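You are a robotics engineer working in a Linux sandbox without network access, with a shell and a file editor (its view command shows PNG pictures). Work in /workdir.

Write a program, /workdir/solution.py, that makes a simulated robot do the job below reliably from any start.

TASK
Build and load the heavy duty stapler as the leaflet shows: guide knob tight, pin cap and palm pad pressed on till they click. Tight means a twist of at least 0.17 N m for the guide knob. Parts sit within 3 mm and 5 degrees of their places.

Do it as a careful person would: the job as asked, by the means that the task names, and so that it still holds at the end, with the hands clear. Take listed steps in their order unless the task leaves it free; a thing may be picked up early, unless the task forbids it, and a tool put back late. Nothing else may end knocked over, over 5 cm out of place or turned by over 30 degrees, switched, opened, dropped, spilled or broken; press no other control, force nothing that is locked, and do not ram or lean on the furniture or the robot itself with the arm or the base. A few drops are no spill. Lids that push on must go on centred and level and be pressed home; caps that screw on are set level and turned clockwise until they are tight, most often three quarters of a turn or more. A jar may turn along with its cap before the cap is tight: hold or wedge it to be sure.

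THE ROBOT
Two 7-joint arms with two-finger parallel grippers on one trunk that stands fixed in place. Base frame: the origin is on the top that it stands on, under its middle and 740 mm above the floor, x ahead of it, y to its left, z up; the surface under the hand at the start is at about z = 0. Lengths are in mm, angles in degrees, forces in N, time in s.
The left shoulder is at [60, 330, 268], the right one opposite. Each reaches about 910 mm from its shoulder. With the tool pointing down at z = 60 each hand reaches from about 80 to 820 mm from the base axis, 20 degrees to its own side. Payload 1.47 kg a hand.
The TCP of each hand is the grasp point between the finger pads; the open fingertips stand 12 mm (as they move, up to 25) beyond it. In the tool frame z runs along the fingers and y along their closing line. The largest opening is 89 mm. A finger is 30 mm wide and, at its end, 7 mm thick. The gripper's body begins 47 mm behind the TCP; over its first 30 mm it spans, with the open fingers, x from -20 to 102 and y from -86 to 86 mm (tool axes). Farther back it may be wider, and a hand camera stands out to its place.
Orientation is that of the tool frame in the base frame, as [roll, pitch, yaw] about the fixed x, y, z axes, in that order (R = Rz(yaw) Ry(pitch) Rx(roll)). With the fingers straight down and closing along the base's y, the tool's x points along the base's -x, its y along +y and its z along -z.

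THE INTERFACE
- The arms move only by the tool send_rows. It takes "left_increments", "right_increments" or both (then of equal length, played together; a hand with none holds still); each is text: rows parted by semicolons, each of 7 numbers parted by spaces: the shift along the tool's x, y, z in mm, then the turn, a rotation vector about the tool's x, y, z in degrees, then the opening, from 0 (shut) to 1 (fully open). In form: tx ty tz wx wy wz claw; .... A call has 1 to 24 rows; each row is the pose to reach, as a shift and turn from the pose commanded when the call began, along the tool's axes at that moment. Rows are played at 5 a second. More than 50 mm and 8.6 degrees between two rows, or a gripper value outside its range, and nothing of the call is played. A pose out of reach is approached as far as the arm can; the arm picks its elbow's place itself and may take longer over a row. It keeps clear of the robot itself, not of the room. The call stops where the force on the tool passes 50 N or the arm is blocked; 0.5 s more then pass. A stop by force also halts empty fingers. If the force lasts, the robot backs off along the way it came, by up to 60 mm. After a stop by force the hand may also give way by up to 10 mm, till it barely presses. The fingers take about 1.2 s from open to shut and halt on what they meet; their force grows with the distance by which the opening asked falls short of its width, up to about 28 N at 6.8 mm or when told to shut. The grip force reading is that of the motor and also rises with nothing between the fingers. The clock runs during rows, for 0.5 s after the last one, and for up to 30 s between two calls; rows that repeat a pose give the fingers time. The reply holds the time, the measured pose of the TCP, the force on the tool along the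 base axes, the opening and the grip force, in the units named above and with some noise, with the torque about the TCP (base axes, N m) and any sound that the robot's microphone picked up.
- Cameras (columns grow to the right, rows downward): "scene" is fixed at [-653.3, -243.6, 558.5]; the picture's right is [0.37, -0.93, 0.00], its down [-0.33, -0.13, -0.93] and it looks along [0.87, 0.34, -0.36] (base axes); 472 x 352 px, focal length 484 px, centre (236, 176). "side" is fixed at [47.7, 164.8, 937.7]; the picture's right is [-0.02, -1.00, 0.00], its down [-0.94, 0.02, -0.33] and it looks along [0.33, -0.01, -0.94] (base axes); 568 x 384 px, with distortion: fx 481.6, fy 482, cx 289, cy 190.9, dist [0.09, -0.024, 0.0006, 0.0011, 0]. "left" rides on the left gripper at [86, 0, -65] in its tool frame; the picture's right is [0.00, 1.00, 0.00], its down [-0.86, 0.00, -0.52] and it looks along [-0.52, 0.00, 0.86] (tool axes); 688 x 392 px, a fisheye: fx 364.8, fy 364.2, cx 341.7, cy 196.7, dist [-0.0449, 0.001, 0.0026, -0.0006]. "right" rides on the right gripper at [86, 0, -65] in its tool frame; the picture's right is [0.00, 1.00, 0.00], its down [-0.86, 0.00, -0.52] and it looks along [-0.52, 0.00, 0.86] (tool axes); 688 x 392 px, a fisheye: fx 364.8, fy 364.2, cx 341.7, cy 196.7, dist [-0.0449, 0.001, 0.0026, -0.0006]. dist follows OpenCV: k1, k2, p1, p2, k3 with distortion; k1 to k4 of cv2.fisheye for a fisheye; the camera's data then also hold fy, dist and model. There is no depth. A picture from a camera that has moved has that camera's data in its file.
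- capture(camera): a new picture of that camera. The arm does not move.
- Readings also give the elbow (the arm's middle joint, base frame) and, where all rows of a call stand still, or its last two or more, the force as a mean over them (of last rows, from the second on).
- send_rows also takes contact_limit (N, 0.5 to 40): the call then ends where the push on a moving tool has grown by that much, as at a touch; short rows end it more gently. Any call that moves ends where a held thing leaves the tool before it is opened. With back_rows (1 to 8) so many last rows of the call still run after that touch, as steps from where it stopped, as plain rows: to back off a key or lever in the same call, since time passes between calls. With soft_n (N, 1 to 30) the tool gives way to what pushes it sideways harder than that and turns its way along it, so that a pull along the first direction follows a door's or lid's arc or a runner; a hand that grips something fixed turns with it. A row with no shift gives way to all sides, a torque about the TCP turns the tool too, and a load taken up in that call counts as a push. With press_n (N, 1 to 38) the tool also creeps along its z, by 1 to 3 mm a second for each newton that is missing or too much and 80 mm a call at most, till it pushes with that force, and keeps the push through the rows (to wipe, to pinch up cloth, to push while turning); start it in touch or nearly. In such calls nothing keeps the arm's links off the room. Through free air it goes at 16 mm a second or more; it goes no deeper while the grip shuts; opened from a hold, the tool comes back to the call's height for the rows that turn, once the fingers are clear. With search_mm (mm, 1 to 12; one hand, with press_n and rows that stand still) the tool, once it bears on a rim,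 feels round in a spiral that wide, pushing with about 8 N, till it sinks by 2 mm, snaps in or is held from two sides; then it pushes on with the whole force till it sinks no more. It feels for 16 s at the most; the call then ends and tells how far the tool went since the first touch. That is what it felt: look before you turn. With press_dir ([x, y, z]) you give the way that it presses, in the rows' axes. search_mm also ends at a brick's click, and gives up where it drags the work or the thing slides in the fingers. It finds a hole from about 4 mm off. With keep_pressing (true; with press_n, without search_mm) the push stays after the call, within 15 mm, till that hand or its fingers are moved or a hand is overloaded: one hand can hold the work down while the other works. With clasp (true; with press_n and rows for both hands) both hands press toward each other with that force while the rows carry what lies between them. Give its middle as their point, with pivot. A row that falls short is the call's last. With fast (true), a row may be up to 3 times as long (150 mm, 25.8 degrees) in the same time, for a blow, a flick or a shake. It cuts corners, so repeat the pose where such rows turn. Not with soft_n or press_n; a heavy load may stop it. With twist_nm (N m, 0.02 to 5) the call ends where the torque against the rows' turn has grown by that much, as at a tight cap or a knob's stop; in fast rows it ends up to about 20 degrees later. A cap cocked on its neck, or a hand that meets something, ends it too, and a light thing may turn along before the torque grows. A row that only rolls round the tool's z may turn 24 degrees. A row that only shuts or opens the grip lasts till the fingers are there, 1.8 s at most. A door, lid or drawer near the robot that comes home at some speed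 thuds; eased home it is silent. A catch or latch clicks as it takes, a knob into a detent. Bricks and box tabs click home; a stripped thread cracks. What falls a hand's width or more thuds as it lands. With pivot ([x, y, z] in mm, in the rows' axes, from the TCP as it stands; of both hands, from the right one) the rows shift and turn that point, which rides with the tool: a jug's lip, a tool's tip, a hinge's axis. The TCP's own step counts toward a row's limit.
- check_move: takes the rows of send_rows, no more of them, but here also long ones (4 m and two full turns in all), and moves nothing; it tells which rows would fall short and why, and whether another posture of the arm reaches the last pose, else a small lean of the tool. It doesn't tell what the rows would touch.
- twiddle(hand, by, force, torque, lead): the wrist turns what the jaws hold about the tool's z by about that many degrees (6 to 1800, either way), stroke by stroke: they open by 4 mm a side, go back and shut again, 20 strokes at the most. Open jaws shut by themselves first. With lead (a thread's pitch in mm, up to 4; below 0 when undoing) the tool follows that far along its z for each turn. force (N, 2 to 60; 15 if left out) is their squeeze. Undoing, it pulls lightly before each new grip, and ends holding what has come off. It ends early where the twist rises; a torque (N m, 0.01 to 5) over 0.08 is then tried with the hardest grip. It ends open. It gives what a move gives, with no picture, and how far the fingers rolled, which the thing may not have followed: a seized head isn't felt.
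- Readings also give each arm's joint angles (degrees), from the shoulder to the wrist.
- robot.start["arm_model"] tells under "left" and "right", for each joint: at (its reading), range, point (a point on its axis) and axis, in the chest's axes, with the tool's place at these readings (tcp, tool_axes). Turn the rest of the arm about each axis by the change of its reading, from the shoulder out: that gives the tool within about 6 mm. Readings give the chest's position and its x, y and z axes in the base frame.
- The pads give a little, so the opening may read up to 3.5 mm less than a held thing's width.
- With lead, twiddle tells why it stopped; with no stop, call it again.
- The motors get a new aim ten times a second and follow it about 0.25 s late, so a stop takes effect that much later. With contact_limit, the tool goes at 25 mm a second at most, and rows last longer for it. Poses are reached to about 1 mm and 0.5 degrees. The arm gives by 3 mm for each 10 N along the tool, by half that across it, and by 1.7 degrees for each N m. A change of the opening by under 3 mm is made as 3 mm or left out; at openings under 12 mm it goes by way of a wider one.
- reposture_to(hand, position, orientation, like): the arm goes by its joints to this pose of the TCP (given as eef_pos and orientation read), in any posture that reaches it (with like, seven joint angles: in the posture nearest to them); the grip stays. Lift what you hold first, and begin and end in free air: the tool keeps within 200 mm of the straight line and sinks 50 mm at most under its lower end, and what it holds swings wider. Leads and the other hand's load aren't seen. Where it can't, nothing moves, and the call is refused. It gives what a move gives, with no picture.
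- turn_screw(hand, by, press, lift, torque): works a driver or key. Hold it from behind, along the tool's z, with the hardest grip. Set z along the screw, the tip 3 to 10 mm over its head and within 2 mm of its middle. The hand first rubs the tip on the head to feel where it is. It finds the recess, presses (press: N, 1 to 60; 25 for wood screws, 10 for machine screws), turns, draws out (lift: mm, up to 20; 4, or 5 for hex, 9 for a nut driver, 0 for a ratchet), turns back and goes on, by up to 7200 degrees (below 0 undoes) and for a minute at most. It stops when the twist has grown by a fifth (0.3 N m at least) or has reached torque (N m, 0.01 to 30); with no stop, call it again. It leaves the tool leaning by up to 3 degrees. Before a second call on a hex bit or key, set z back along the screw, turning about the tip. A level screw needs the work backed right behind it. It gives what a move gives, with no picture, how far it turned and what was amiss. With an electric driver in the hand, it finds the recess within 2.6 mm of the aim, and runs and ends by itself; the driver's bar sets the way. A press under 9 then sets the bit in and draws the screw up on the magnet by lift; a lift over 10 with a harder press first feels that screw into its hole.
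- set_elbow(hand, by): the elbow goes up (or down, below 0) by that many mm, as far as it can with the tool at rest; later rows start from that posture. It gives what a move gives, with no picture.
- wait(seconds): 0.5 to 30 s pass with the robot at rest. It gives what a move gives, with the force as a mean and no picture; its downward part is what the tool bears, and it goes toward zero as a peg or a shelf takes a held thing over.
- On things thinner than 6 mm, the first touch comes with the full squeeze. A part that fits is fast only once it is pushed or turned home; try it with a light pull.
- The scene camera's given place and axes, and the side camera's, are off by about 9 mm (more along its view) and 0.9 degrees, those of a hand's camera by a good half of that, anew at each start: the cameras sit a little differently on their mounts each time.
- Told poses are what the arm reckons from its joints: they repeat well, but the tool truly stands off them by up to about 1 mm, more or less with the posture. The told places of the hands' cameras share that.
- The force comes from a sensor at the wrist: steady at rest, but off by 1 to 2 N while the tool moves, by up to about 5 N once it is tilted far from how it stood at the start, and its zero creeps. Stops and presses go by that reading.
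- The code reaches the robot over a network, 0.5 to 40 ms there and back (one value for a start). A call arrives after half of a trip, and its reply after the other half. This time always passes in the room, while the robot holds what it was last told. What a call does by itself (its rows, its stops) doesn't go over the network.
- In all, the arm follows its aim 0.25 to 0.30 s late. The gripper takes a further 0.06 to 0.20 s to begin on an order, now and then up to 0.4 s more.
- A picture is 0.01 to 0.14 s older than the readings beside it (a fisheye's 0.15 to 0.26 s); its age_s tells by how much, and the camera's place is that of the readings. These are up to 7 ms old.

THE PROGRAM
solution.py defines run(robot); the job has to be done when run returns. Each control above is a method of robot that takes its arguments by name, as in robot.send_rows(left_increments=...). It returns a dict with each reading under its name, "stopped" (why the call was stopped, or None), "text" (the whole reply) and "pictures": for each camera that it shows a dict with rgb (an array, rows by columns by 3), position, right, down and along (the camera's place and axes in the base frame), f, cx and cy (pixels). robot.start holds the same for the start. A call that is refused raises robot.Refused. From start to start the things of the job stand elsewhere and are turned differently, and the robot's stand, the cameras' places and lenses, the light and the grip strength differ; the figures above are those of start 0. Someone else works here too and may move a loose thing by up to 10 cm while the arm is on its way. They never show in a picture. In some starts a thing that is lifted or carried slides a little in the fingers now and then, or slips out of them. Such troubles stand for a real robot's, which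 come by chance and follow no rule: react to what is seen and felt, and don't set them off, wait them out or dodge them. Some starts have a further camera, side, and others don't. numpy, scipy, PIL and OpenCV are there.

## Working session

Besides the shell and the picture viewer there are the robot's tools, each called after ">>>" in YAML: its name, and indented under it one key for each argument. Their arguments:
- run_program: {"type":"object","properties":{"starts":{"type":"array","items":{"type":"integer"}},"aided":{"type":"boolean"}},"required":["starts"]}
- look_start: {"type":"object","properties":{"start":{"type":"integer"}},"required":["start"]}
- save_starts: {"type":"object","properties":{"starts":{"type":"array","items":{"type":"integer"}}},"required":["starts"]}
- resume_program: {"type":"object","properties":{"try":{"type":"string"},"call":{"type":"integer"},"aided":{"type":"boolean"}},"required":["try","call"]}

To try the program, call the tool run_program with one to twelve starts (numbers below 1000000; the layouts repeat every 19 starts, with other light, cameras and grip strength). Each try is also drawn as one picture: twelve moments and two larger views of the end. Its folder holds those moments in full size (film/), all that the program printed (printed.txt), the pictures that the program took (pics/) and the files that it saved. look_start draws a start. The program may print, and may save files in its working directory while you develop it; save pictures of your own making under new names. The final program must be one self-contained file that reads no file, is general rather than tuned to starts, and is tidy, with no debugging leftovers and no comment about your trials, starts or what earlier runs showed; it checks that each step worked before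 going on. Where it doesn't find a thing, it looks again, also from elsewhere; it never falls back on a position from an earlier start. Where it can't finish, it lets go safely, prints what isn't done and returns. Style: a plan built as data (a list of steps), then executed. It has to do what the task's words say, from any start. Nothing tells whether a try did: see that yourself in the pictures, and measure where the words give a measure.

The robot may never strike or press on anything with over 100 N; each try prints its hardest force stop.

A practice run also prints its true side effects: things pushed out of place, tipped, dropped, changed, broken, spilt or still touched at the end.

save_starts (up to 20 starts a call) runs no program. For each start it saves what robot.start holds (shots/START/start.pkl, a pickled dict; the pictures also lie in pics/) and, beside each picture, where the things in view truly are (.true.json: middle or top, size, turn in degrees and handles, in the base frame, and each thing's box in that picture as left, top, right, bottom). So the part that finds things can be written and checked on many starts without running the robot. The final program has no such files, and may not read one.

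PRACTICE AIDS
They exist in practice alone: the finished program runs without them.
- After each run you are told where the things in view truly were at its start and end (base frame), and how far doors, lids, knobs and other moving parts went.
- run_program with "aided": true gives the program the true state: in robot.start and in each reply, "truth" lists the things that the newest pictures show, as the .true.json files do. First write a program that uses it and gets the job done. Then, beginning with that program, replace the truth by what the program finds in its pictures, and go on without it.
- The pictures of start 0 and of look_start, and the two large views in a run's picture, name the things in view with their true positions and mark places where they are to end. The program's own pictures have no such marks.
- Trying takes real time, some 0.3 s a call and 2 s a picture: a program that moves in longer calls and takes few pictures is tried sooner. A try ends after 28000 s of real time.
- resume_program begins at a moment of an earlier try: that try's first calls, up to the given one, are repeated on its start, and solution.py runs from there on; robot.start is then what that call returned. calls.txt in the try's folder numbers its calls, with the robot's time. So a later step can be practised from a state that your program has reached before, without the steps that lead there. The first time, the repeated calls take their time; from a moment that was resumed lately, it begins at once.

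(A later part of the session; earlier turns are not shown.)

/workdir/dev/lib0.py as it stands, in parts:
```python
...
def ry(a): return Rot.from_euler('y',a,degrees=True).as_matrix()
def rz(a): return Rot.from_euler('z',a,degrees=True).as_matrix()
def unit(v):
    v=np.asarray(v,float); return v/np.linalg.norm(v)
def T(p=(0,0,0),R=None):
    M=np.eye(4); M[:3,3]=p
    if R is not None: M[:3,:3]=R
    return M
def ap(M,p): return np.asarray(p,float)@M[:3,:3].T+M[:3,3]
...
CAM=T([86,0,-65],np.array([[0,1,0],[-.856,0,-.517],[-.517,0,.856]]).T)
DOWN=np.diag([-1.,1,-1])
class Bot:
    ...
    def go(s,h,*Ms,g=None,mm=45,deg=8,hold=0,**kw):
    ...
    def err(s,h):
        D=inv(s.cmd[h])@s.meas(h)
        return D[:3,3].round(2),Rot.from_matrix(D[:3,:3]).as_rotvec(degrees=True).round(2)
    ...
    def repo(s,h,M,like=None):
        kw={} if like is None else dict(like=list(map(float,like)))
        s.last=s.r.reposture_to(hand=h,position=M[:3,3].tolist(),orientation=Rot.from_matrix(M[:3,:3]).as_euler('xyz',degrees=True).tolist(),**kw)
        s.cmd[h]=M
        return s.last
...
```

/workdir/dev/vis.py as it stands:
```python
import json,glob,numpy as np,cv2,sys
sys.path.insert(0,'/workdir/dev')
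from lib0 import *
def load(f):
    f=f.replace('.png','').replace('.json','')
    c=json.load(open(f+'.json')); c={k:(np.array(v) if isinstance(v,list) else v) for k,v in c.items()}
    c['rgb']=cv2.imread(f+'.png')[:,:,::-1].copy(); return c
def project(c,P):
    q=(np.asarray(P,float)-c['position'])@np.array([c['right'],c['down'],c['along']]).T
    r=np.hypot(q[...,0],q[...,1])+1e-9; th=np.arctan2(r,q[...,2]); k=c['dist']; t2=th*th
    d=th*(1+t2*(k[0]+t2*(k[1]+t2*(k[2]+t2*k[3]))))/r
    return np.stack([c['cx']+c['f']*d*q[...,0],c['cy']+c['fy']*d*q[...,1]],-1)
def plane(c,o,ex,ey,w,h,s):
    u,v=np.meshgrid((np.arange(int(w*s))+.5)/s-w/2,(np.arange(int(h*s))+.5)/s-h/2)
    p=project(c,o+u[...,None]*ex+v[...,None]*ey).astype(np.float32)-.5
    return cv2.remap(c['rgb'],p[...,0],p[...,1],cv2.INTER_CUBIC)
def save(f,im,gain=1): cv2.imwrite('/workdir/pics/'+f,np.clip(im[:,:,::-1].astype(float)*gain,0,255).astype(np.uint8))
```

>>> run_program:
  starts: [19]

```text
start 19: the program ran to its end; ended at 132 s after 151 calls; force stops 1, the hardest at 62 N; side effects: none; picture: runs/005_start19/film.png
truly, at the start (base frame, mm): stapler base middle [352.0, 133.0, 42.0], turned -131.0 degrees; anvil middle [396.0, 464.0, 5.0], turned -57.0 degrees; paper guide middle [557.0, 270.0, 23.0], turned -135.0 degrees; return spring middle [537.0, 162.0, 9.0], turned -134.0 degrees; staple magazine middle [243.0, 51.0, 30.0], turned -135.0 degrees; copper staple strip middle [516.0, 354.0, 18.0], turned -135.0 degrees; copper staple strip middle [505.0, 416.0, 16.0], turned -33.0 degrees; sprung pusher middle [506.0, 280.0, 19.0], turned 144.0 degrees; stapler lever middle [196.0, 9.0, 48.0], turned -135.0 degrees; hinge pin middle [383.0, 333.0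, 24.0], turned -45.0 degrees; guide knob middle [453.0, 162.0, 20.0], turned 77.0 degrees; pin cap middle [424.0, 222.0, 16.0], turned -135.0 degrees; palm pad middle [432.0, 296.0, 16.0], turned 84.0 degrees; stapler leaflet middle [550.0, -52.0, 133.0], turned -134.0 degrees; long parts board middle [223.0, 32.0, 13.0], turned -135.0 degrees; small parts board middle [460.0, 297.0, 13.0], turned -135.0 degrees
truly, at the end (base frame, mm): stapler base middle [352.0, 133.0, 42.0], turned -131.0 degrees; anvil middle [396.0, 464.0, 5.0], turned -57.0 degrees; paper guide middle [557.0, 270.0, 23.0], turned -135.0 degrees; return spring middle [537.0, 162.0, 9.0], turned -134.0 degrees; staple magazine middle [243.0, 51.0, 30.0], turned -135.0 degrees; copper staple strip middle [516.0, 354.0, 18.0], turned -135.0 degrees; copper staple strip middle [505.0, 416.0, 16.0], turned -33.0 degrees; sprung pusher middle [506.0, 280.0, 19.0], turned 144.0 degrees; stapler lever middle [196.0, 9.0, 48.0], turned -135.0 degrees; hinge pin middle [383.0, 333.0, 24.0], turned -45.0 degrees; guide knob middle [453.0, 162.0, 20.0], turned 77.0 degrees; pin cap middle [424.0, 222.0, 16.0], turned -135.0 degrees; palm pad middle [432.0, 296.0, 16.0], turned 84.0 degrees; small parts board middle [460.0, 297.0, 13.0], turned -135.0 degrees; long parts board middle [223.0, 32.0, 13.0], turned -135.0 degrees; stapler leaflet middle [550.0, -52.0, 133.0], turned -134.0 degrees
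STOPPED stopped in row 8 (right hand): the force on the tool passed its limit at 62 N (the readings are from after the stop); the commanded pose is now the measured one
skip [400, 240, 0] 90 20 left hand would fall short: row 1 (row 1: the arm would meet the robot's body; short by 3.0 mm and 3
skip [284.07613778 192.04531261  30.        ] 49 10 left hand would fall short: row 1 (row 1: the arm would meet the robot's body; short by 2.0 mm and 2
skip [352. 133.  30.] 49 10 left hand would fall short: row 1 (row 1: the arm would meet the robot's body; short by 62.0 mm and 
skip [419.92386222  73.95468739  60.        ] 49 10 left hand would fall short: row 1 (row 1: joint 7 at its end (1 is at the shoulder); short by 7.0 mm
skip [540, 275, 15] 45 25 left hand would fall short: row 1 (row 1: joint 7 at its end (1 is at the shoulder); short by 3.0 mm
skip [500, 165, 15] 45 25 left hand would fall short: row 1 (row 1: joint 7 at its end (1 is at the shoulder); short by 13.0 m
```

View /workdir/runs/005_start19/film.png

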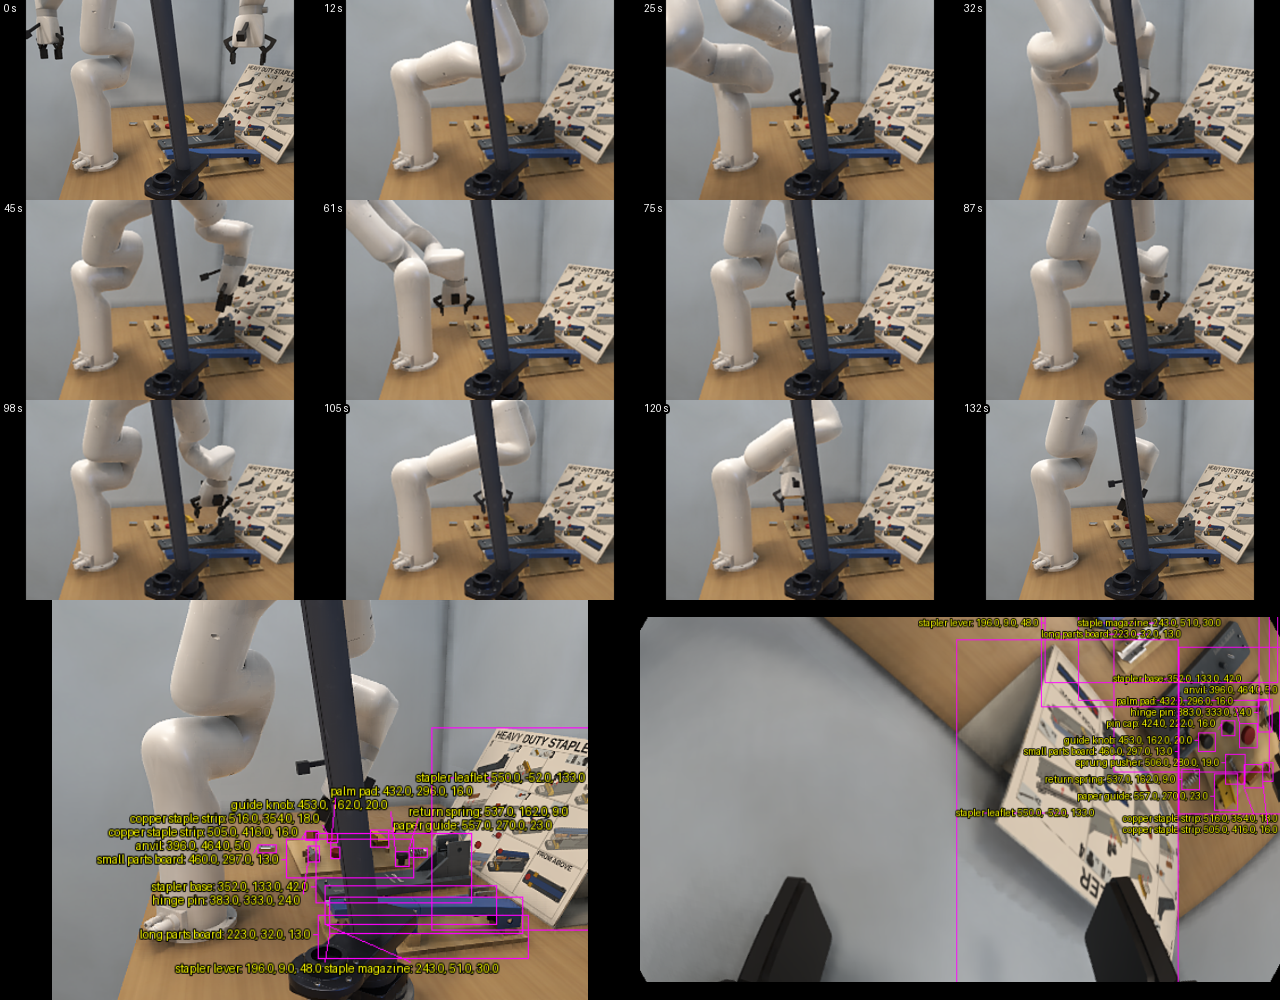

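```bash
cd /workdir; python3 - <<'E'
import pickle
L=pickle.load(open('runs/005_start19/log.pkl','rb'))
print(L[0])
for l in L[:9]: print(l['left_eef_pos'],l['left_orientation'],l['left_joint angles'],l["left joints allow a turn about the tool's z of"])
E
```

```text
{'stopped': None, 'time_s': 5.6, 'left_eef_pos': [394.3, 239.0, 233.5], 'left_orientation': [180.0, -19.8, 179.9], 'left_ft_force': [0.9, 0.0, 0.4], 'left_mean force': [1.2, -0.59, 0.28], 'left_torque': [0.0, 0.1, 0.0], 'left_gripper_width': 89.0, 'left_gripper_force': 0.0, 'left_joint angles': [-73.5, -35.9, 71.3, 120.7, 29.6, 94.4, 164.2], 'left_elbow': [62.9, 164.0, 515.1], 'right_eef_pos': [387.0, -269.0, 407.0], 'right_orientation': [179.7, 0.1, -179.9], 'right_ft_force': [-0.6, 0.3, 0.1], 'right_mean force': [-0.62, 0.36, 0.15], 'right_torque': [-0.02, -0.04, -0.05], 'right_gripper_width': 89.0, 'right_gripper_force': 0.0, 'right_joint angles': [15.9, -26.0, -3.9, 112.2, -1.5, 93.6, -167.8], 'right_elbow': [-16.8, -355.8, 553.8], "left joints allow a turn about the tool's z of": [360.0, -60.0], 'chest position': [0.1, 0.1, 267.9], 'chest axes': [[1.0, 0.0, 0.0], [0.0, 1.0, 0.0], [0.0, 0.0, 1.0]], 'stops so far': '1, the hardest at 62 N'}
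[394.3, 239.0, 233.5] [180.0, -19.8, 179.9] [-73.5, -35.9, 71.3, 120.7, 29.6, 94.4, 164.2] [360.0, -60.0]
[396.1, 236.2, 232.9] [179.9, -20.1, -134.9] [-100.1, -81.6, 58.9, 121.7, 63.4, 131.1, 175.4] [360.0, -10.0]
[396.1, 236.2, 233.0] [180.0, -20.1, -135.0] [-100.1, -81.6, 58.9, 121.7, 63.4, 131.1, 175.4] [360.0, -10.0]
[396.5, 243.5, 233.4] [-179.7, -19.9, 134.9] [-82.9, -75.2, 65.8, 119.4, 44.7, 107.8, 101.3] [320.0, -100.0]
[399.6, 245.3, 233.4] [179.8, -20.0, 90.0] [-67.8, -75.4, 64.0, 130.8, 43.7, 90.2, 64.1] [290.0, -130.0]
[403.1, 243.2, 232.9] [-179.9, -20.3, 45.0] [-45.8, -60.7, 57.7, 144.8, 37.4, 64.9, 31.7] [250.0, -30.0]
[404.6, 239.5, 232.6] [-179.9, -19.8, -0.2] [-30.0, -50.3, 42.9, 152.8, 38.0, 52.5, -13.3] [240.0, -130.0]
[399.8, 244.5, 233.3] [-179.8, -20.0, 89.9] [-62.9, -65.2, 65.2, 131.5, 36.6, 83.8, 70.9] [290.0, -130.0]
[280.7, 188.6, 128.3] [-179.9, -10.0, 49.2] [-20.3, -67.6, 62.8, 162.1, 50.1, 69.6, 47.4] [310.0, -120.0]
```

```bash
cd /workdir && cat >> dev/vis.py <<'E'
def montage(ims,n,labels=None):
    ims=[np.ascontiguousarray(i).copy() for i in ims]
    if labels is not None:
        for i,l in zip(ims,labels): cv2.putText(i,str(l),(4,16),0,.5,(255,255,0),1)
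    while len(ims)%n: ims.append(ims[0]*0)
    return np.vstack([np.hstack(ims[i:i+n]) for i in range(0,len(ims),n)])
E
python3 - <<'E'
import sys; sys.path.insert(0,'dev')
from vis import *
fs=sorted(glob.glob('runs/005_start19/pics/*left.png'))[1:]
print(len(fs))
save('m.png',montage([load(f)['rgb'] for f in fs[8:20]],3,range(8,20)),1.2)
save('m2.png',montage([load(f)['rgb'][20:340,150:530] for f in fs[20:]],5,range(20,60)),1.2)
E
```

```text
48
```

View /workdir/pics/m.png

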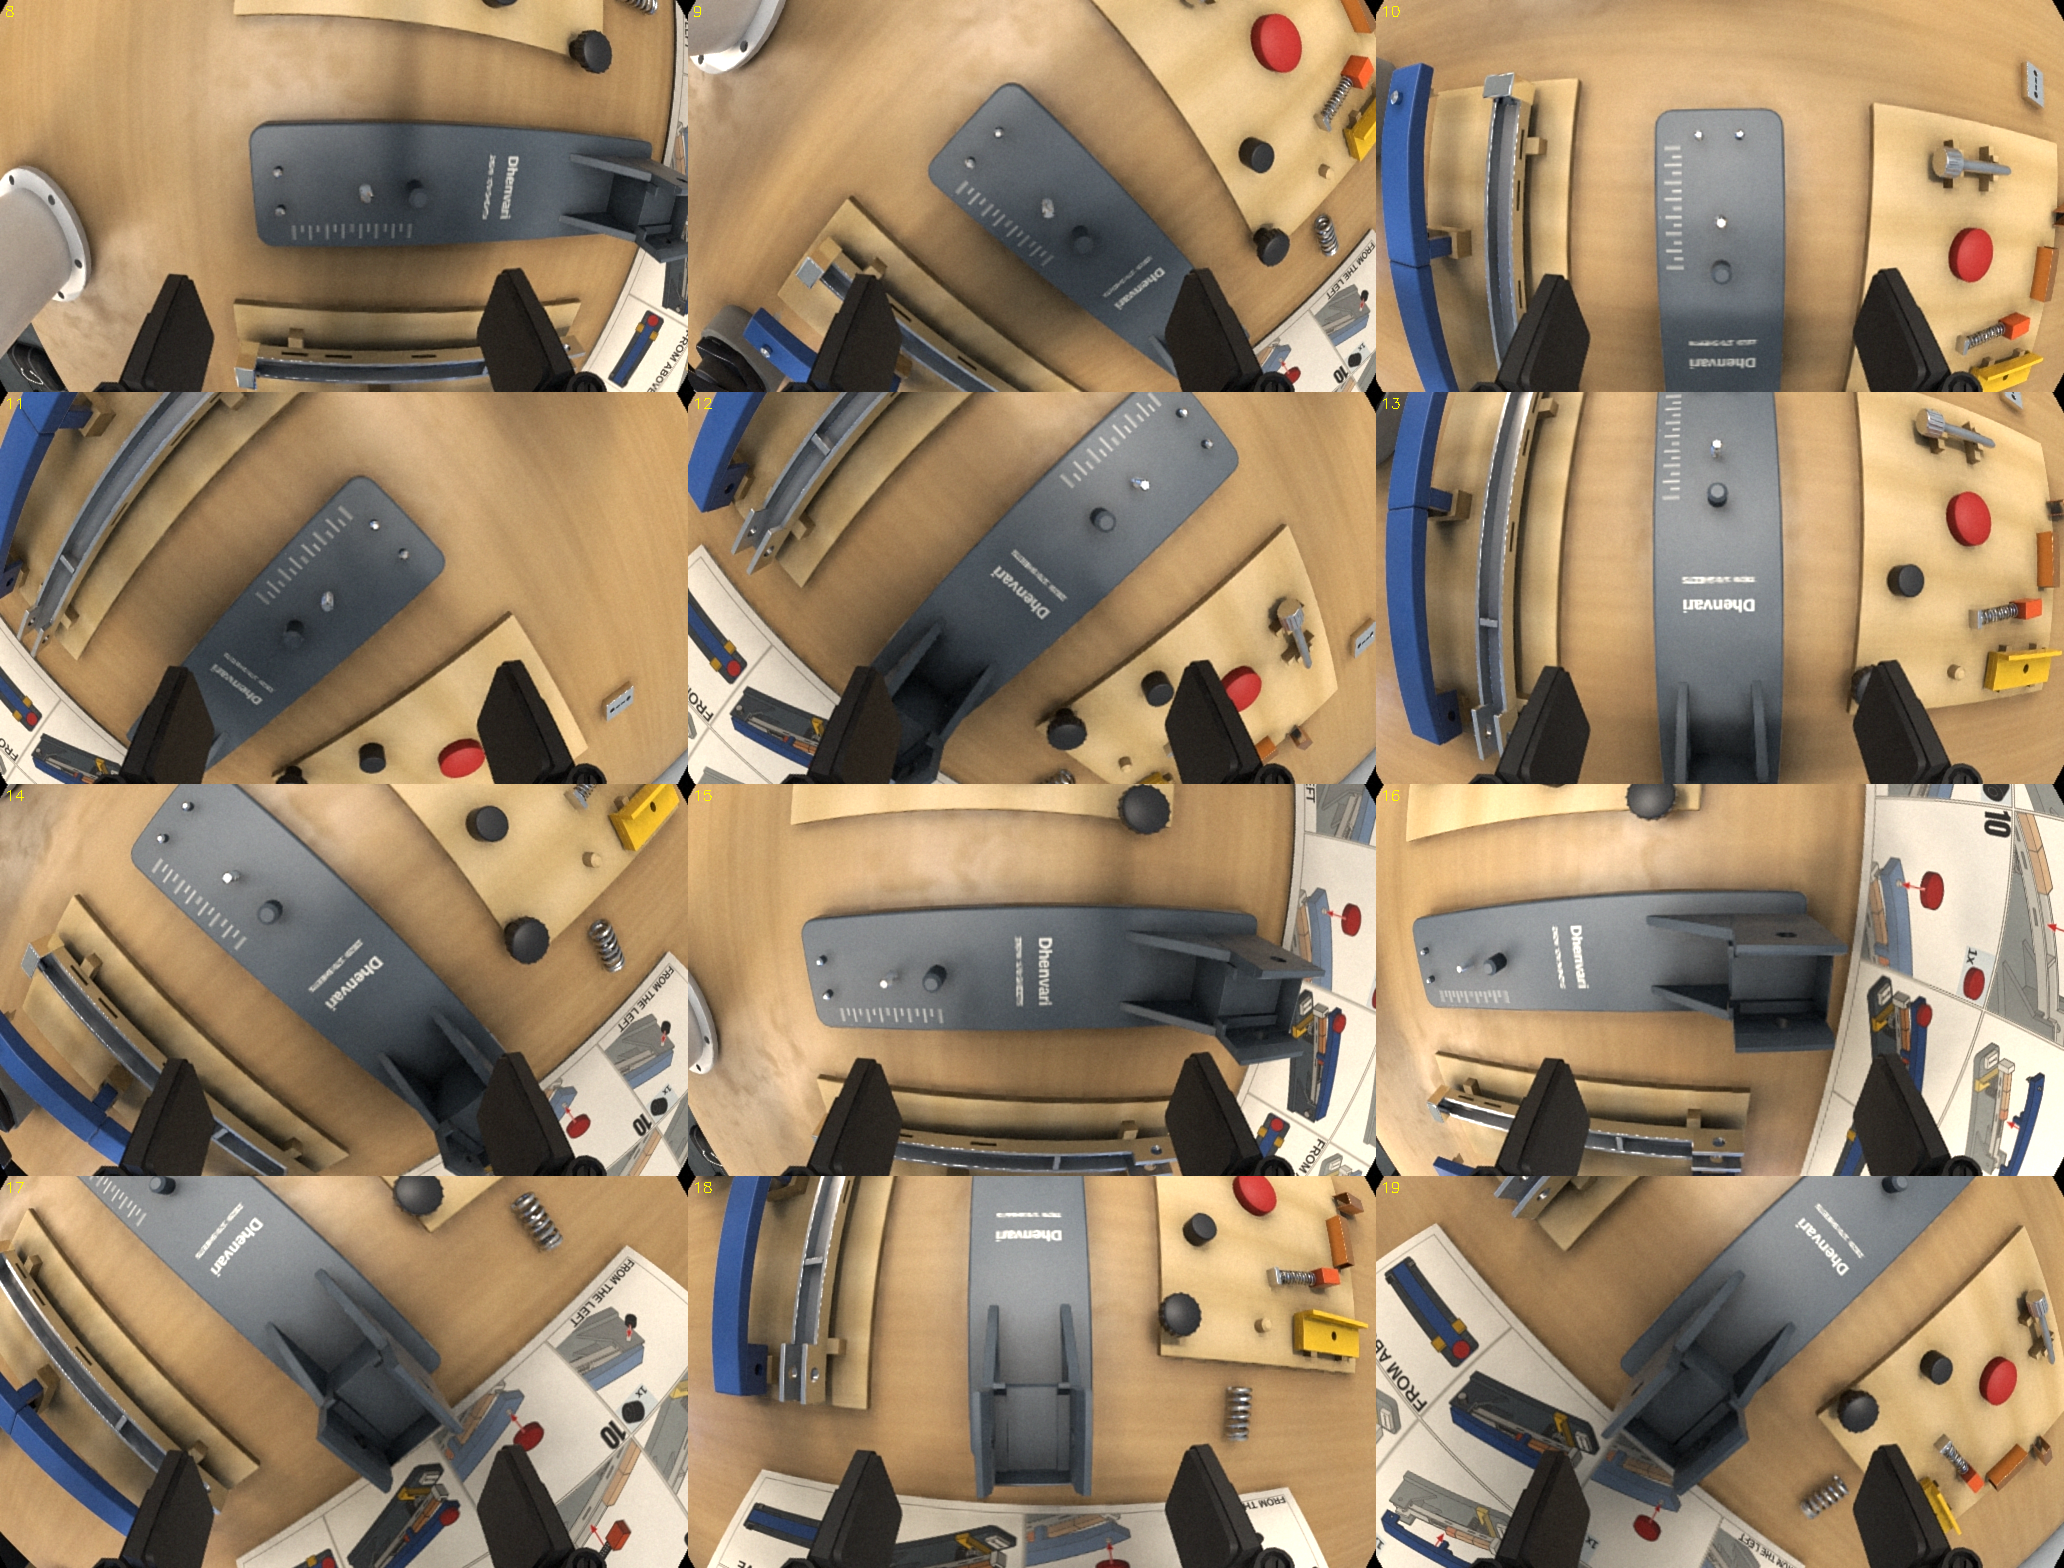

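View /workdir/pics/m2.png

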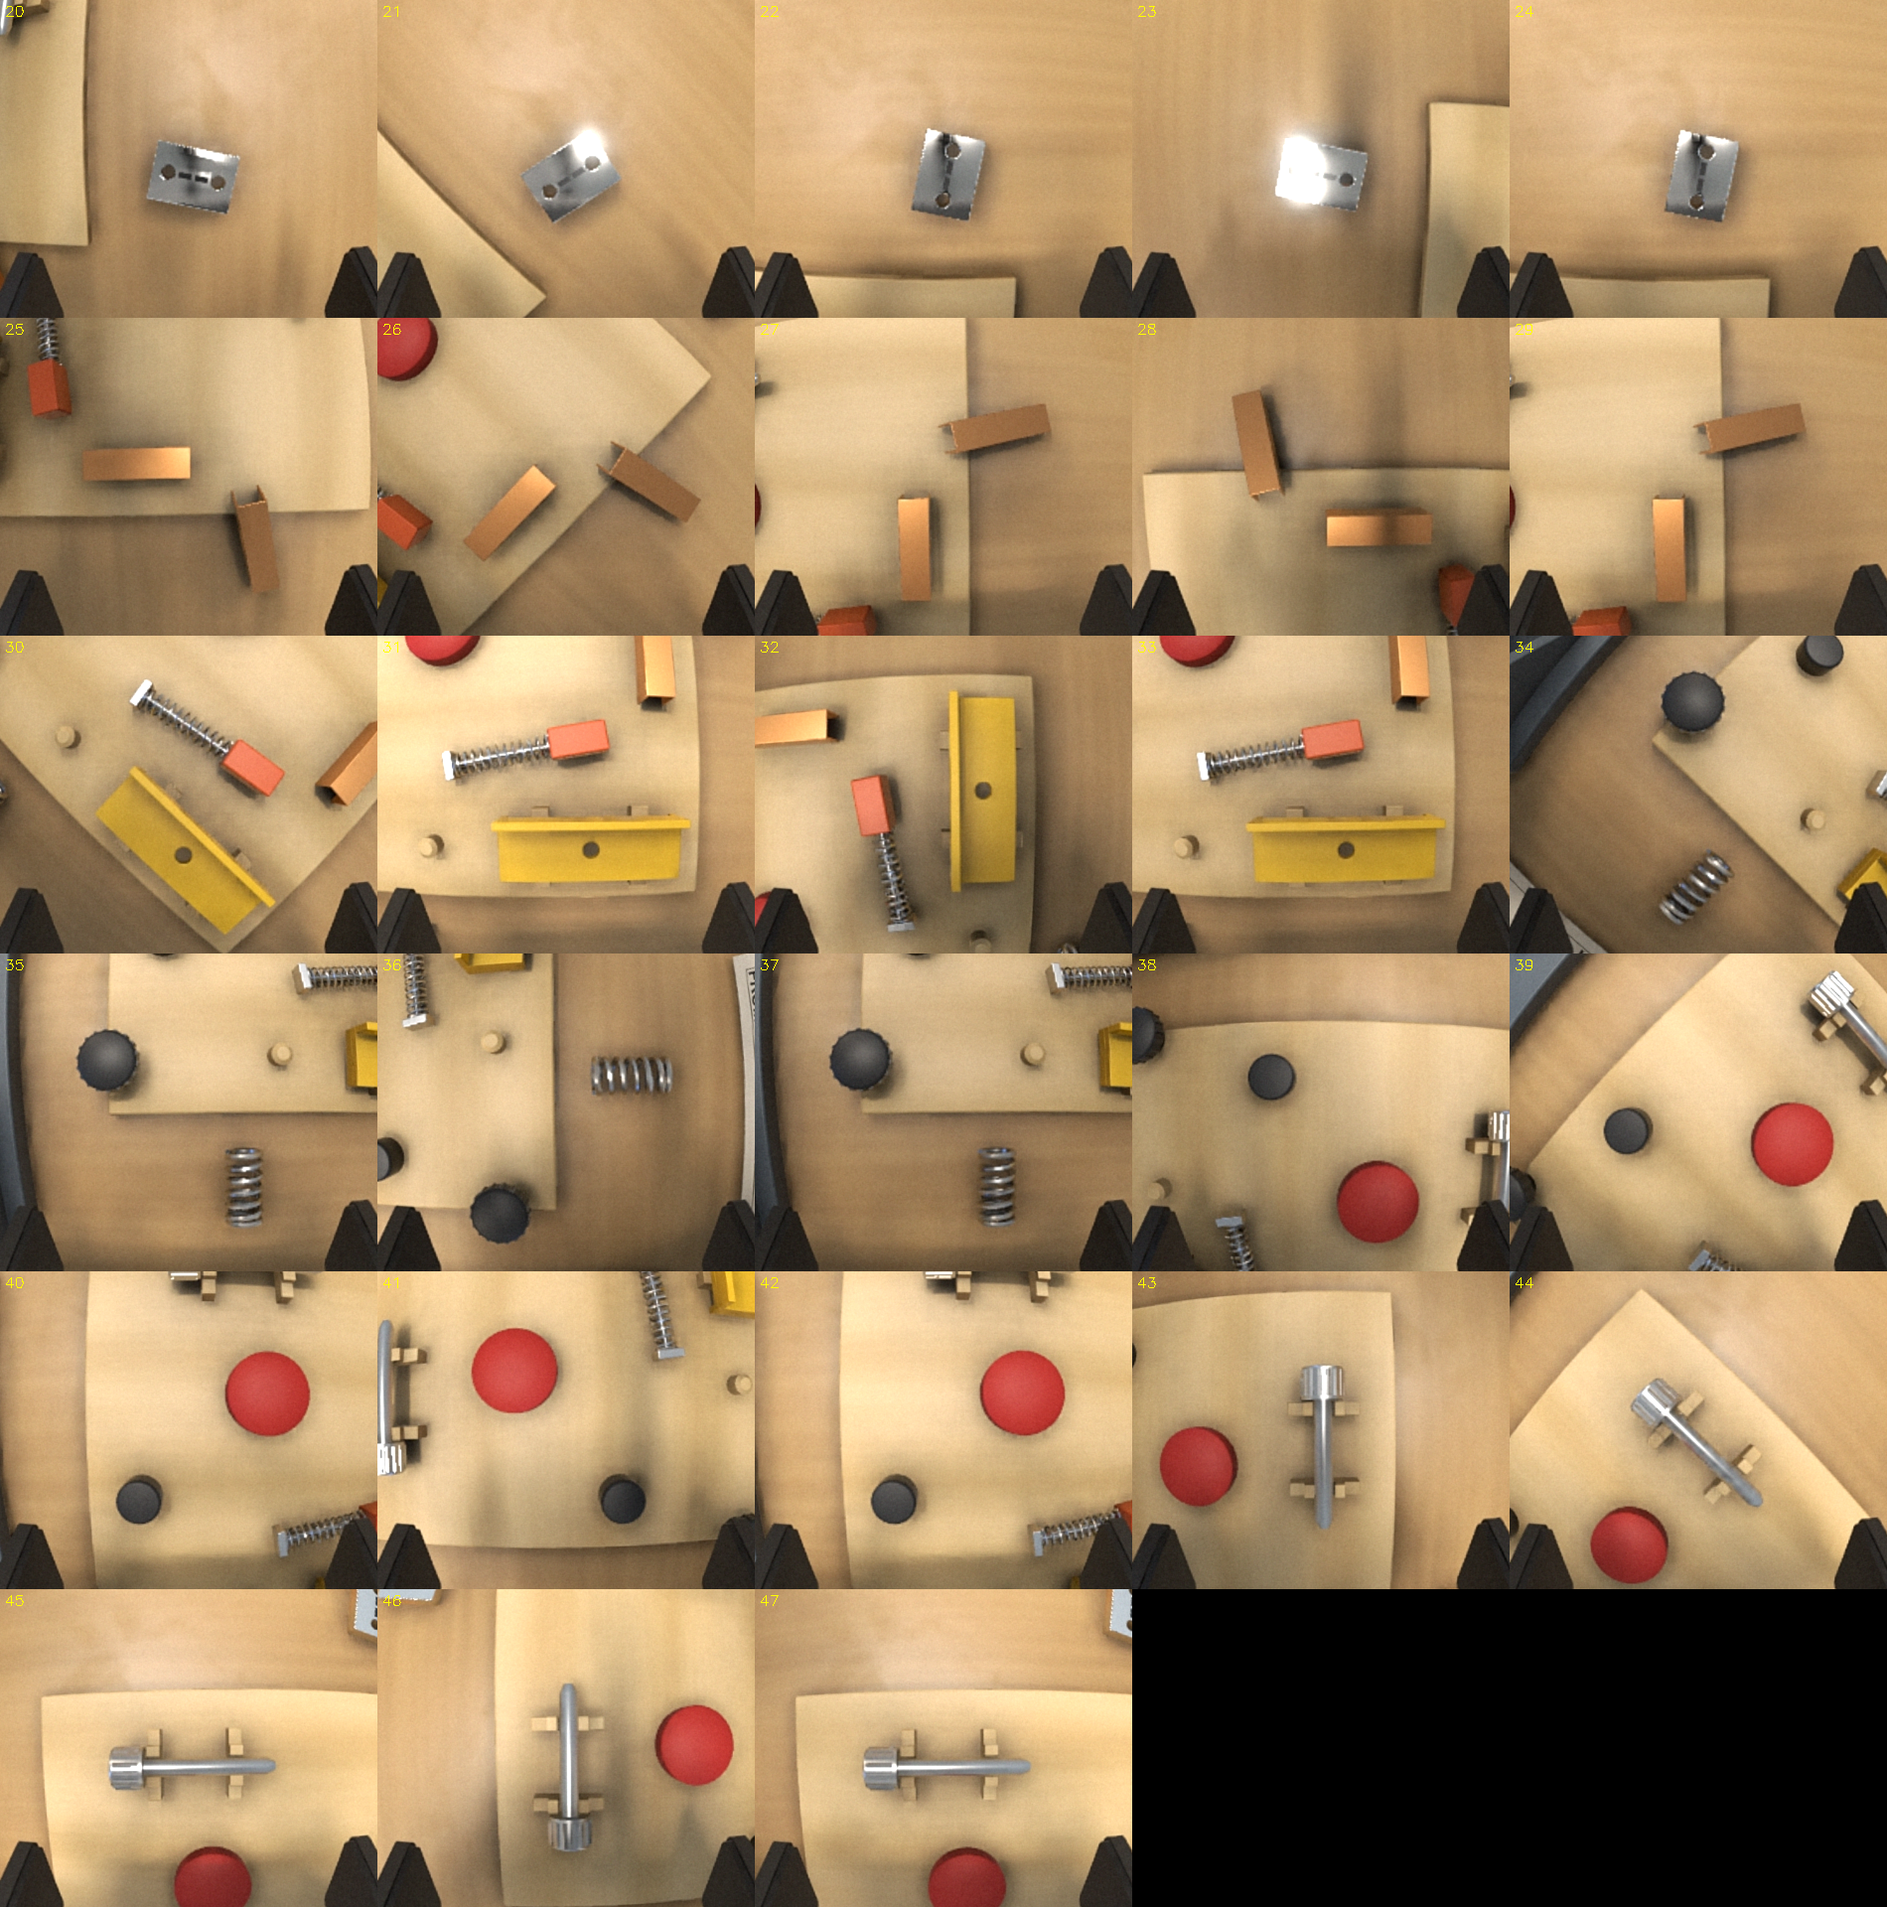

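```bash
cd /workdir && cat > dev/ba.py <<'E'
import sys; sys.path.insert(0,'/workdir/dev')
from vis import *
from scipy.optimize import least_squares
from scipy.sparse import lil_matrix
def campose(c):
    R=Rot.from_matrix(np.array([c['right'],c['down'],c['along']]).T).as_matrix()
    return T(c['position'],R)
def setpose(c,M):
    c=dict(c); c['position']=M[:3,3]; c['right'],c['down'],c['along']=M[:3,:3].T; return c
def rays(c,uv,df=0,dc=(0,0)):
    x=(uv[...,0]-c['cx']-dc[0])/(c['f']*(1+df)); y=(uv[...,1]-c['cy']-dc[1])/(c['fy']*(1+df)); d=np.hypot(x,y)+1e-12; th=d.copy(); k=c['dist']
    for _ in range(8):
        t2=th*th; th=d/(1+t2*(k[0]+t2*(k[1]+t2*(k[2]+t2*k[3]))))
    s=np.sin(th)/d
    return np.stack([x*s,y*s,np.cos(th)],-1)
def se(x): return T(x[:3],Rot.from_rotvec(x[3:6],degrees=True).as_matrix())
def match(C,maxang=40):
    sift=cv2.SIFT_create(1500,contrastThreshold=.015,enable_precise_upscale=True); F=[]
    for c in C:
        g=cv2.cvtColor(c['rgb'],cv2.COLOR_RGB2GRAY); m=np.full(g.shape,255,np.uint8); m[255:,100:240]=0; m[255:,455:610]=0
        k,d=sift.detectAndCompute(g,m); F.append((np.array([p.pt for p in k]),d))
    out=[]
    for i in range(len(C)):
        for j in range(i):
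            A,B=campose(C[i]),campose(C[j]); t=B[:3,3]-A[:3,3]
            if np.linalg.norm(t)<15: continue
            ms=cv2.BFMatcher().knnMatch(F[i][1],F[j][1],k=2)
            ms=[m for m,n in ms if m.distance<.75*n.distance]
            if len(ms)<8: continue
            a=F[i][0][[m.queryIdx for m in ms]]; b=F[j][0][[m.trainIdx for m in ms]]
            ra=rays(C[i],a)@A[:3,:3].T; rb=rays(C[j],b)@B[:3,:3].T
            n=np.cross(ra,rb); nn=(n*n).sum(1); sa=(np.cross(t,rb)*n).sum(1)/nn; P=A[:3,3]+ra*sa[:,None]
            ok=(abs(n@t)/np.sqrt(nn)<14)&(P[:,2]>-50)&(P[:,2]<260)&(sa>60)
            if ok.sum()<8: continue
            for m,o in zip(ms,ok):
                if o: out.append((i,m.queryIdx,j,m.trainIdx))
    return F,np.array(out)
def solve(C,F,M,verbose=True):
    P0=np.array([campose(c) for c in C]); n=len(C)
    a=np.array([F[i][0][k] for i,k in M[:,:2]]); b=np.array([F[i][0][k] for i,k in M[:,2:]])
    I,J=M[:,0],M[:,2]
    def poses(x):
        P=P0@se(x[:6])
        if len(x)>9:
            P=P.copy()
            for i in range(n):
                D=se(x[9+6*i:15+6*i]); P[i,:3,:3]=D[:3,:3]@P[i,:3,:3]; P[i,:3,3]+=D[:3,3]
        return P
    def epi(x):
        P=poses(x)
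        ra=np.einsum('nij,nj->ni',P[I,:3,:3],rays(C[0],a,x[6]/100,x[7:9])); rb=np.einsum('nij,nj->ni',P[J,:3,:3],rays(C[0],b,x[6]/100,x[7:9]))
        t=P[J,:3,3]-P[I,:3,3]; na=np.cross(t,rb); nb=np.cross(t,ra)
        return 365*(ra*na).sum(1)/np.sqrt((na**2).sum(1)+(nb**2).sum(1))
    x=np.zeros(9)
    for fs in (3,.5):
        x=least_squares(epi,x,loss='cauchy',f_scale=fs).x
    if verbose: print('rigid',x.round(2),np.median(abs(epi(x))),len(M))
    ok=abs(epi(x))<2.5; a,b,I,J=a[ok],b[ok],I[ok],J[ok]
    w=np.tile([.3/.5]*3+[.3/.07]*3,n)
    X=np.r_[x,np.zeros(6*n)]
    for it in range(8):
        r=epi(X); Jm=np.array([(epi(X+1e-4*e)-r)/1e-4 for e in np.eye(len(X))]).T if it in(0,) else Jm
        W=1/(1+(r/.3)**2)*.3
        H=Jm.T@(Jm*W[:,None]); g=Jm.T@(r*W); pw=np.r_[np.zeros(9),w**2]
        X-=np.linalg.solve(H+np.diag(pw),g+pw*X)
    if verbose: print('free',X[:9].round(2),np.median(abs(epi(X))),X[9:].reshape(-1,6).std(0).round(3))
    return x,X,poses(X)
if __name__=='__main__':
    run,h=sys.argv[1:3]
    fs=sorted(glob.glob(f'runs/{run}*/pics/*{h}.png'))[1:]
    C=[load(f) for f in fs]
    F,M=match(C); x,X,P=solve(C,F,M)
    C=[setpose(c,p) for c,p in zip(C,P)]
    for c in C: c['f']*=1+X[6]/100; c['fy']*=1+X[6]/100; c['cx']+=X[7]; c['cy']+=X[8]
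    pickle.dump(C,open(f'dev/cal_{run}_{h}.pkl','wb'))
    if len(sys.argv)>3: print(X[9:].reshape(-1,6).round(2)[::2])
E
time python3 dev/ba.py 005 left v
```

```text
rigid [-1.9   0.55  6.86  0.34  0.56  0.75 -0.26  0.7  -0.78] 0.4972194500515176 12338
free [-1.64  1.    6.21  0.26  0.45  0.75  0.03  0.37  0.18] 0.20541927714071603 [0.167 0.201 0.203 0.029 0.024 0.032]
[[-0.03 -0.06 -0.03 -0.01  0.02  0.03]
 [ 0.11  0.07  0.3  -0.01 -0.02 -0.09]
 [ 0.44 -0.28 -0.07 -0.05 -0.04  0.  ]
 [-0.24 -0.42 -0.21 -0.08 -0.01 -0.04]
 [ 0.13 -0.12  0.33 -0.06 -0.03 -0.01]
 [-0.02  0.06  0.17 -0.   -0.    0.03]
 [-0.34 -0.04  0.33 -0.    0.03 -0.01]
 [ 0.01  0.02 -0.13  0.01 -0.01  0.01]
 [-0.15  0.21 -0.31  0.02  0.03  0.04]
 [-0.11  0.03 -0.37  0.    0.03  0.  ]
 [ 0.03  0.03 -0.05  0.   -0.   -0.  ]
 [ 0.    0.    0.    0.    0.    0.  ]
 [ 0.    0.    0.    0.    0.    0.  ]
 [-0.14  0.07 -0.05  0.02  0.02  0.  ]
 [-0.09  0.05 -0.31  0.04  0.02 -0.01]
 [ 0.07 -0.18 -0.2   0.01  0.03 -0.  ]
 [-0.16  0.49 -0.35  0.02  0.01 -0.02]
 [-0.12 -0.07  0.03  0.03  0.02 -0.01]
 [-0.15  0.53 -0.1   0.08  0.01 -0.02]
 [ 0.   -0.2   0.06 -0.02 -0.06 -0.01]
 [ 0.01  0.14 -0.08 -0.01  0.01  0.01]
 [-0.04 -0.06 -0.06  0.01  0.    0.02]
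 [-0.   -0.11  0.16  0.01 -0.    0.01]
 [-0.12  0.32 -0.08  0.03  0.03  0.03]]
real	0m9.720s
user	0m15.232s
sys	0m0.608s
```

```bash
cd /workdir
cat >> dev/lib0.py <<'E'
def skew(a): return np.array([[0,-a[2],a[1]],[a[2],0,-a[0]],[-a[1],a[0],0]])
class Kin:
    def __init__(s,st,h):
        m=st['arm_model'][h]; c=np.array(st['chest position'])
        s.q0=np.array(m['at']); s.lim=np.array(m['range']); s.p=np.array(m['point'])+c; s.a=np.array([unit(a) for a in m['axis']])
        s.M=T(np.array(m['tcp'])+c,Rot.from_matrix(np.array(m['tool_axes']).T).as_matrix()); s.K=[skew(a) for a in s.a]; s.h=h
    def fk(s,q,full=False):
        A=np.eye(4); P=[];X=[]
        for i,t in enumerate(np.radians(q-s.q0)):
            P.append(ap(A,s.p[i])); X.append(A[:3,:3]@s.a[i])
            R=np.eye(3)+np.sin(t)*s.K[i]+(1-np.cos(t))*s.K[i]@s.K[i]
            A=A@T(s.p[i]-R@s.p[i],R)
        return (A@s.M,np.array(P),np.array(X)) if full else A@s.M
    def ik(s,M,q):
        q=np.array(q,float)
        for it in range(60):
            F,P,X=s.fk(q,True)
            e=np.r_[(M[:3,3]-F[:3,3])/300,Rot.from_matrix(M[:3,:3]@F[:3,:3].T).as_rotvec()]
            J=np.r_[np.cross(X,F[:3,3]-P).T/300,X.T]
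            pull=np.zeros(7); pull[2]=-q[2]*.3
            pull+=np.clip(q,s.lim[:,0]+15,s.lim[:,1]-15)-q
            pull=np.radians(pull)*(it<45)
            d=pull+J.T@np.linalg.solve(J@J.T+1e-4*np.eye(6),e-J@pull)
            q=np.clip(q+np.degrees(d)*min(1,.4/max(1e-9,abs(d).max())),s.lim[:,0]+1,s.lim[:,1]-1)
        return q,np.linalg.norm(e)
    def best(s,M):
        w=ap(M,[0,0,-270])-s.p[0]; az=np.degrees(np.arctan2(w[1],w[0]))*s.a[0][2]; o=[]
        for j7 in(-120,0,120):
            q,e=s.ik(M,[az,0,0,110,0,70,j7])
            if e<1e-3: o.append((abs(q[2])+.3*abs(q[4])+3*max(0,abs(q[6])-160),tuple(q)))
        return np.array(min(o)[1]) if o else None
E
cat > dev/e3.py <<'E'
def run(robot):
    b=Bot(robot); K={h:Kin(robot.start,h) for h in('left','right')}
    log=[]
    def jump(h,M):
        q=K[h].best(M)
        if q is None: print('noik'); return False
        t=b.last['time_s']; q0=np.array(b.last[h+'_joint angles']); t0=time.time()
        try: r=b.repo(h,M,q)
        except robot.Refused as e: print('refused',e); return False
        print(h,q.round(),(r[h+'_joint angles']-q).round(),'dq',abs(q-q0).max().round(),'t %.1f %.1f'%(r['time_s']-t,time.time()-t0),b.err(h)[0],r['stopped'])
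        return True
    def pose(at,d,az,el):
        R=rz(az)@ry(el)@DOWN
        C=T([0,0,0],R)@CAM
        return T(np.asarray(at)-C[:3,2]*d-C[:3,3],R)
    def cap(h):
        r=b.go(h,hold=2); b.cap(h); log.append({'cam':h,**{k:v for k,v in r.items() if k not in('pictures','text')}})
    def shot(h,at,d,az,el):
        M=pose(at,d,az,el); U=M.copy(); U[2,3]=max(M[2,3],170)
        if not jump(h,U): return
        b.go(h,M); cap(h); b.go(h,U)
    B=T([352,133,0],rz(-131)); L=T([223,32,0],rz(-135))
    jump('right',T([230,-170,400],rz(20)@DOWN))
    for az in (-60,-135,-225,-315): shot('left',[300,150,0],330,az,15)
    for y in (-100,0,100):
        shot('left',ap(L,[0,y,40]),190,-315,0)
    for y in (100,0,-100):
        shot('left',ap(L,[-28,y,40]),165,-135,31)
    for y in (-100,0,100):
        shot('left',ap(L,[0,y,40]),190,-135,-20)
    shot('left',ap(B,[0,116,60]),160,-131,31)
    shot('left',ap(B,[0,116,60]),150,-131,0)
    shot('left',ap(B,[-20,100,60]),160,-131,-45)
    shot('left',ap(B,[0,-80,25]),160,-115,-40)
    shot('left',ap(B,[0,116,60]),170,-55,-30)
    shot('left',ap(B,[0,116,60]),160,-311,-10)
    # the left gripper seen by the right camera
    G=T([330,130,230],rz(-135)@DOWN)
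    jump('left',T([400,400,250],rz(-135)@DOWN))
    for y in (-80,20,100):
        shot('right',ap(L,[30,y,45]),150,45+(y<0)*15,-35)
    shot('right',[300,100,0],330,0,15);shot('right',[300,100,0],330,-90,15)
    jump('right',pose([330,130,260],230,45,-45))
    jump('left',G)
    for az in (-135,-180,-225,-315):
        jump('left',T(G[:3,3],rz(az)@DOWN))
        for g in ((1,.6,.3,0) if az==-135 else (1,.3)):
            b.go('left',g=g,hold=8); cap('right')
            if az==-135: cap('left')
    pickle.dump(log,open('log.pkl','wb'))
E
cat dev/lib0.py dev/e3.py > solution.py
```

```text
(no output)
```

>>> run_program:
  starts: [19]

```text
start 19: the program ran to its end; ended at 168 s after 157 calls; force stops 0; side effects: none; picture: runs/006_start19/film.png
truly, at the start (base frame, mm): stapler base middle [352.0, 133.0, 42.0], turned -131.0 degrees; anvil middle [396.0, 464.0, 5.0], turned -57.0 degrees; paper guide middle [557.0, 270.0, 23.0], turned -135.0 degrees; return spring middle [537.0, 162.0, 9.0], turned -134.0 degrees; staple magazine middle [243.0, 51.0, 30.0], turned -135.0 degrees; copper staple strip middle [516.0, 354.0, 18.0], turned -135.0 degrees; copper staple strip middle [505.0, 416.0, 16.0], turned -33.0 degrees; sprung pusher middle [506.0, 280.0, 19.0], turned 144.0 degrees; stapler lever middle [196.0, 9.0, 48.0], turned -135.0 degrees; hinge pin middle [383.0, 333.0, 24.0], turned -45.0 degrees; guide knob middle [453.0, 162.0, 20.0], turned 77.0 degrees; pin cap middle [424.0, 222.0, 16.0], turned -135.0 degrees; palm pad middle [432.0, 296.0, 16.0], turned 84.0 degrees; stapler leaflet middle [550.0, -52.0, 133.0], turned -134.0 degrees; long parts board middle [223.0, 32.0, 13.0], turned -135.0 degrees;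 small parts board middle [460.0, 297.0, 13.0], turned -135.0 degrees
truly, at the end (base frame, mm): stapler base middle [352.0, 133.0, 42.0], turned -131.0 degrees; anvil middle [396.0, 464.0, 5.0], turned -57.0 degrees; paper guide middle [557.0, 270.0, 23.0], turned -135.0 degrees; return spring middle [537.0, 162.0, 9.0], turned -134.0 degrees; staple magazine middle [243.0, 51.0, 30.0], turned -135.0 degrees; copper staple strip middle [516.0, 354.0, 18.0], turned -135.0 degrees; copper staple strip middle [505.0, 416.0, 16.0], turned -33.0 degrees; sprung pusher middle [506.0, 280.0, 19.0], turned 144.0 degrees; stapler lever middle [196.0, 9.0, 48.0], turned -135.0 degrees; hinge pin middle [383.0, 333.0, 24.0], turned -45.0 degrees; guide knob middle [453.0, 162.0, 20.0], turned 77.0 degrees; pin cap middle [424.0, 222.0, 16.0], turned -135.0 degrees; palm pad middle [432.0, 296.0, 16.0], turned 84.0 degrees; long parts board middle [223.0, 32.0, 13.0], turned -135.0 degrees; small parts board middle [460.0, 297.0, 13.0], turned -135.0 degrees; stapler leaflet middle [550.0, -52.0, 133.0], turned -134.0 degrees
  4. -0.  0.  0. -0.] dq 213.0 t 4.9 2.5 [-0.37  0.21 -0.11] None
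left [ 90. -22.   0. 150. -22.  77. 145.] [-4. -0.  4.  0.  1. -1. -1.] dq 16.0 t 1.1 0.6 [-0.18 -0.2   0.13] None
left [ 39. -49.   0. 167.  22.  66.  75.] [-1. -0.  1. -0.  1.  0. -1.] dq 69.0 t 2.1 1.1 [ 0.01  0.37 -0.43] None
left [ 42. -23.  -0. 150.  24.  56.  73.] [-2.  0.  2. -0.  1.  0. -1.] dq 26.0 t 1.4 0.8 [ 0.18  0.28 -0.17] None
left [ 43.  -3.  -0. 132.  25.  55.  73.] [-3.  0.  3. -0.  0.  0. -0.] dq 20.0 t 1.2 0.7 [-0.18  0.69  0.49] None
left [ 54.   8.  -0. 120. -34.  64. 121.] [-1.  0.  2.  0. -0.  0.  0.] dq 59.0 t 1.9 1.1 [ 0.05  0.15 -0.09] None
left [ 37.   3.   0. 123.  -0.  54.  86.] [ 3.  0. -3. -0.  0.  0. -0.] dq 35.0 t 1.5 0.8 [0.08 0.73 0.  ] None
left [  9.  19.   0. 107.  37.  83.  43.] [ 1.  0. -1. -0.  0.  0. -0.] dq 42.0 t 1.6 1.1 [-0.07  0.41  0.07] None
left [ -5. -21.   0. 152.  35.  75.  43.] [ 1.  0. -1. -0. -0. -0. -0.] dq 45.0 t 1.8 1.1 [ 0.22 -0.07 -0.32] None
left [ 34. -16.  -0. 154.  37.  17. 125.] [ 1. -0. -1.  0. -1. -1.  1.] dq 82.0 t 2.4 1.6 [-0.15 -0.46 -0.38] None
left [ 41.   3.   0. 123. -12.  54. -83.] [ 1.  0. -1. -0.  0. -0. -0.] dq 209.0 t 4.8 2.8 [-0.05 -0.6   0.41] None
left [-12. -25.   0. 137.   0.  68.  33.] [ 1. -0. -1. -0. -0. -0.  0.] dq 116.0 t 3.0 1.8 [ 0.07 -0.07 -0.3 ] None
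right [  77.  -29.    0.  166.  -48.   13. -119.] [-0. -0.  0.  0. -0.  0.  0.] dq 86.0 t 2.5 1.5 [ 0.29 -0.09 -0.21] None
right [  70.  -42.   -4.  174.  -45.   21. -119.] [-0. -0.  0.  0.  0. -0. -1.] dq 13.0 t 1.0 0.6 [ 0.36 -1.    0.48] None
noik
right [  58.    8.    0.  106.   13.   75. -127.] [-6.  0.  6. -0. -1.  0.  1.] dq 129.0 t 3.5 1.9 [0.26 0.2  0.04] None
right [ 60.  -0.   0. 121.  10.  47. -37.] [-6.  0.  6. -0. -0.  0. -0.] dq 90.0 t 2.5 1.3 [-0.3  0.2  0.2] None
right [  68.  -39.   -0.  151.  -35.   29. -133.] [ 1.  0. -1. -0. -1.  0.  1.] dq 96.0 t 2.7 1.4 [ 0.01 -0.07  0.1 ] None
left [ 37. -26.  -0. 142.  -0.  65.  82.] [-1. -0.  1.  0.  1. -0. -0.] dq 48.0 t 1.7 1.0 [-0.78  0.21  0.  ] None
left [ 37. -26.  -0. 142.  -0.  65.  82.] [-1.  0.  1. -0.  1.  0. -1.] dq 1.0 t 0.7 0.5 [ 0.07  0.78 -0.1 ] None
left [ 37. -26.   0. 142.   0.  65.  37.] [-1.  0.  1. -0.  0. -0. -1.] dq 44.0 t 1.7 1.1 [0.7 0.3 0.2] None
left [ 37. -26.  -0. 142.  -0.  65.  -8.] [-1.  0.  1.  0.  0. -0. -0.] dq 45.0 t 1.7 0.9 [0.28 0.14 0.  ] None
left [ 37. -26.   0. 142.   0.  65. -98.] [ 1. -0. -1.  0. -0. -0.  0.] dq 90.0 t 2.5 1.4 [0.28 0.14 0.4 ] None
```

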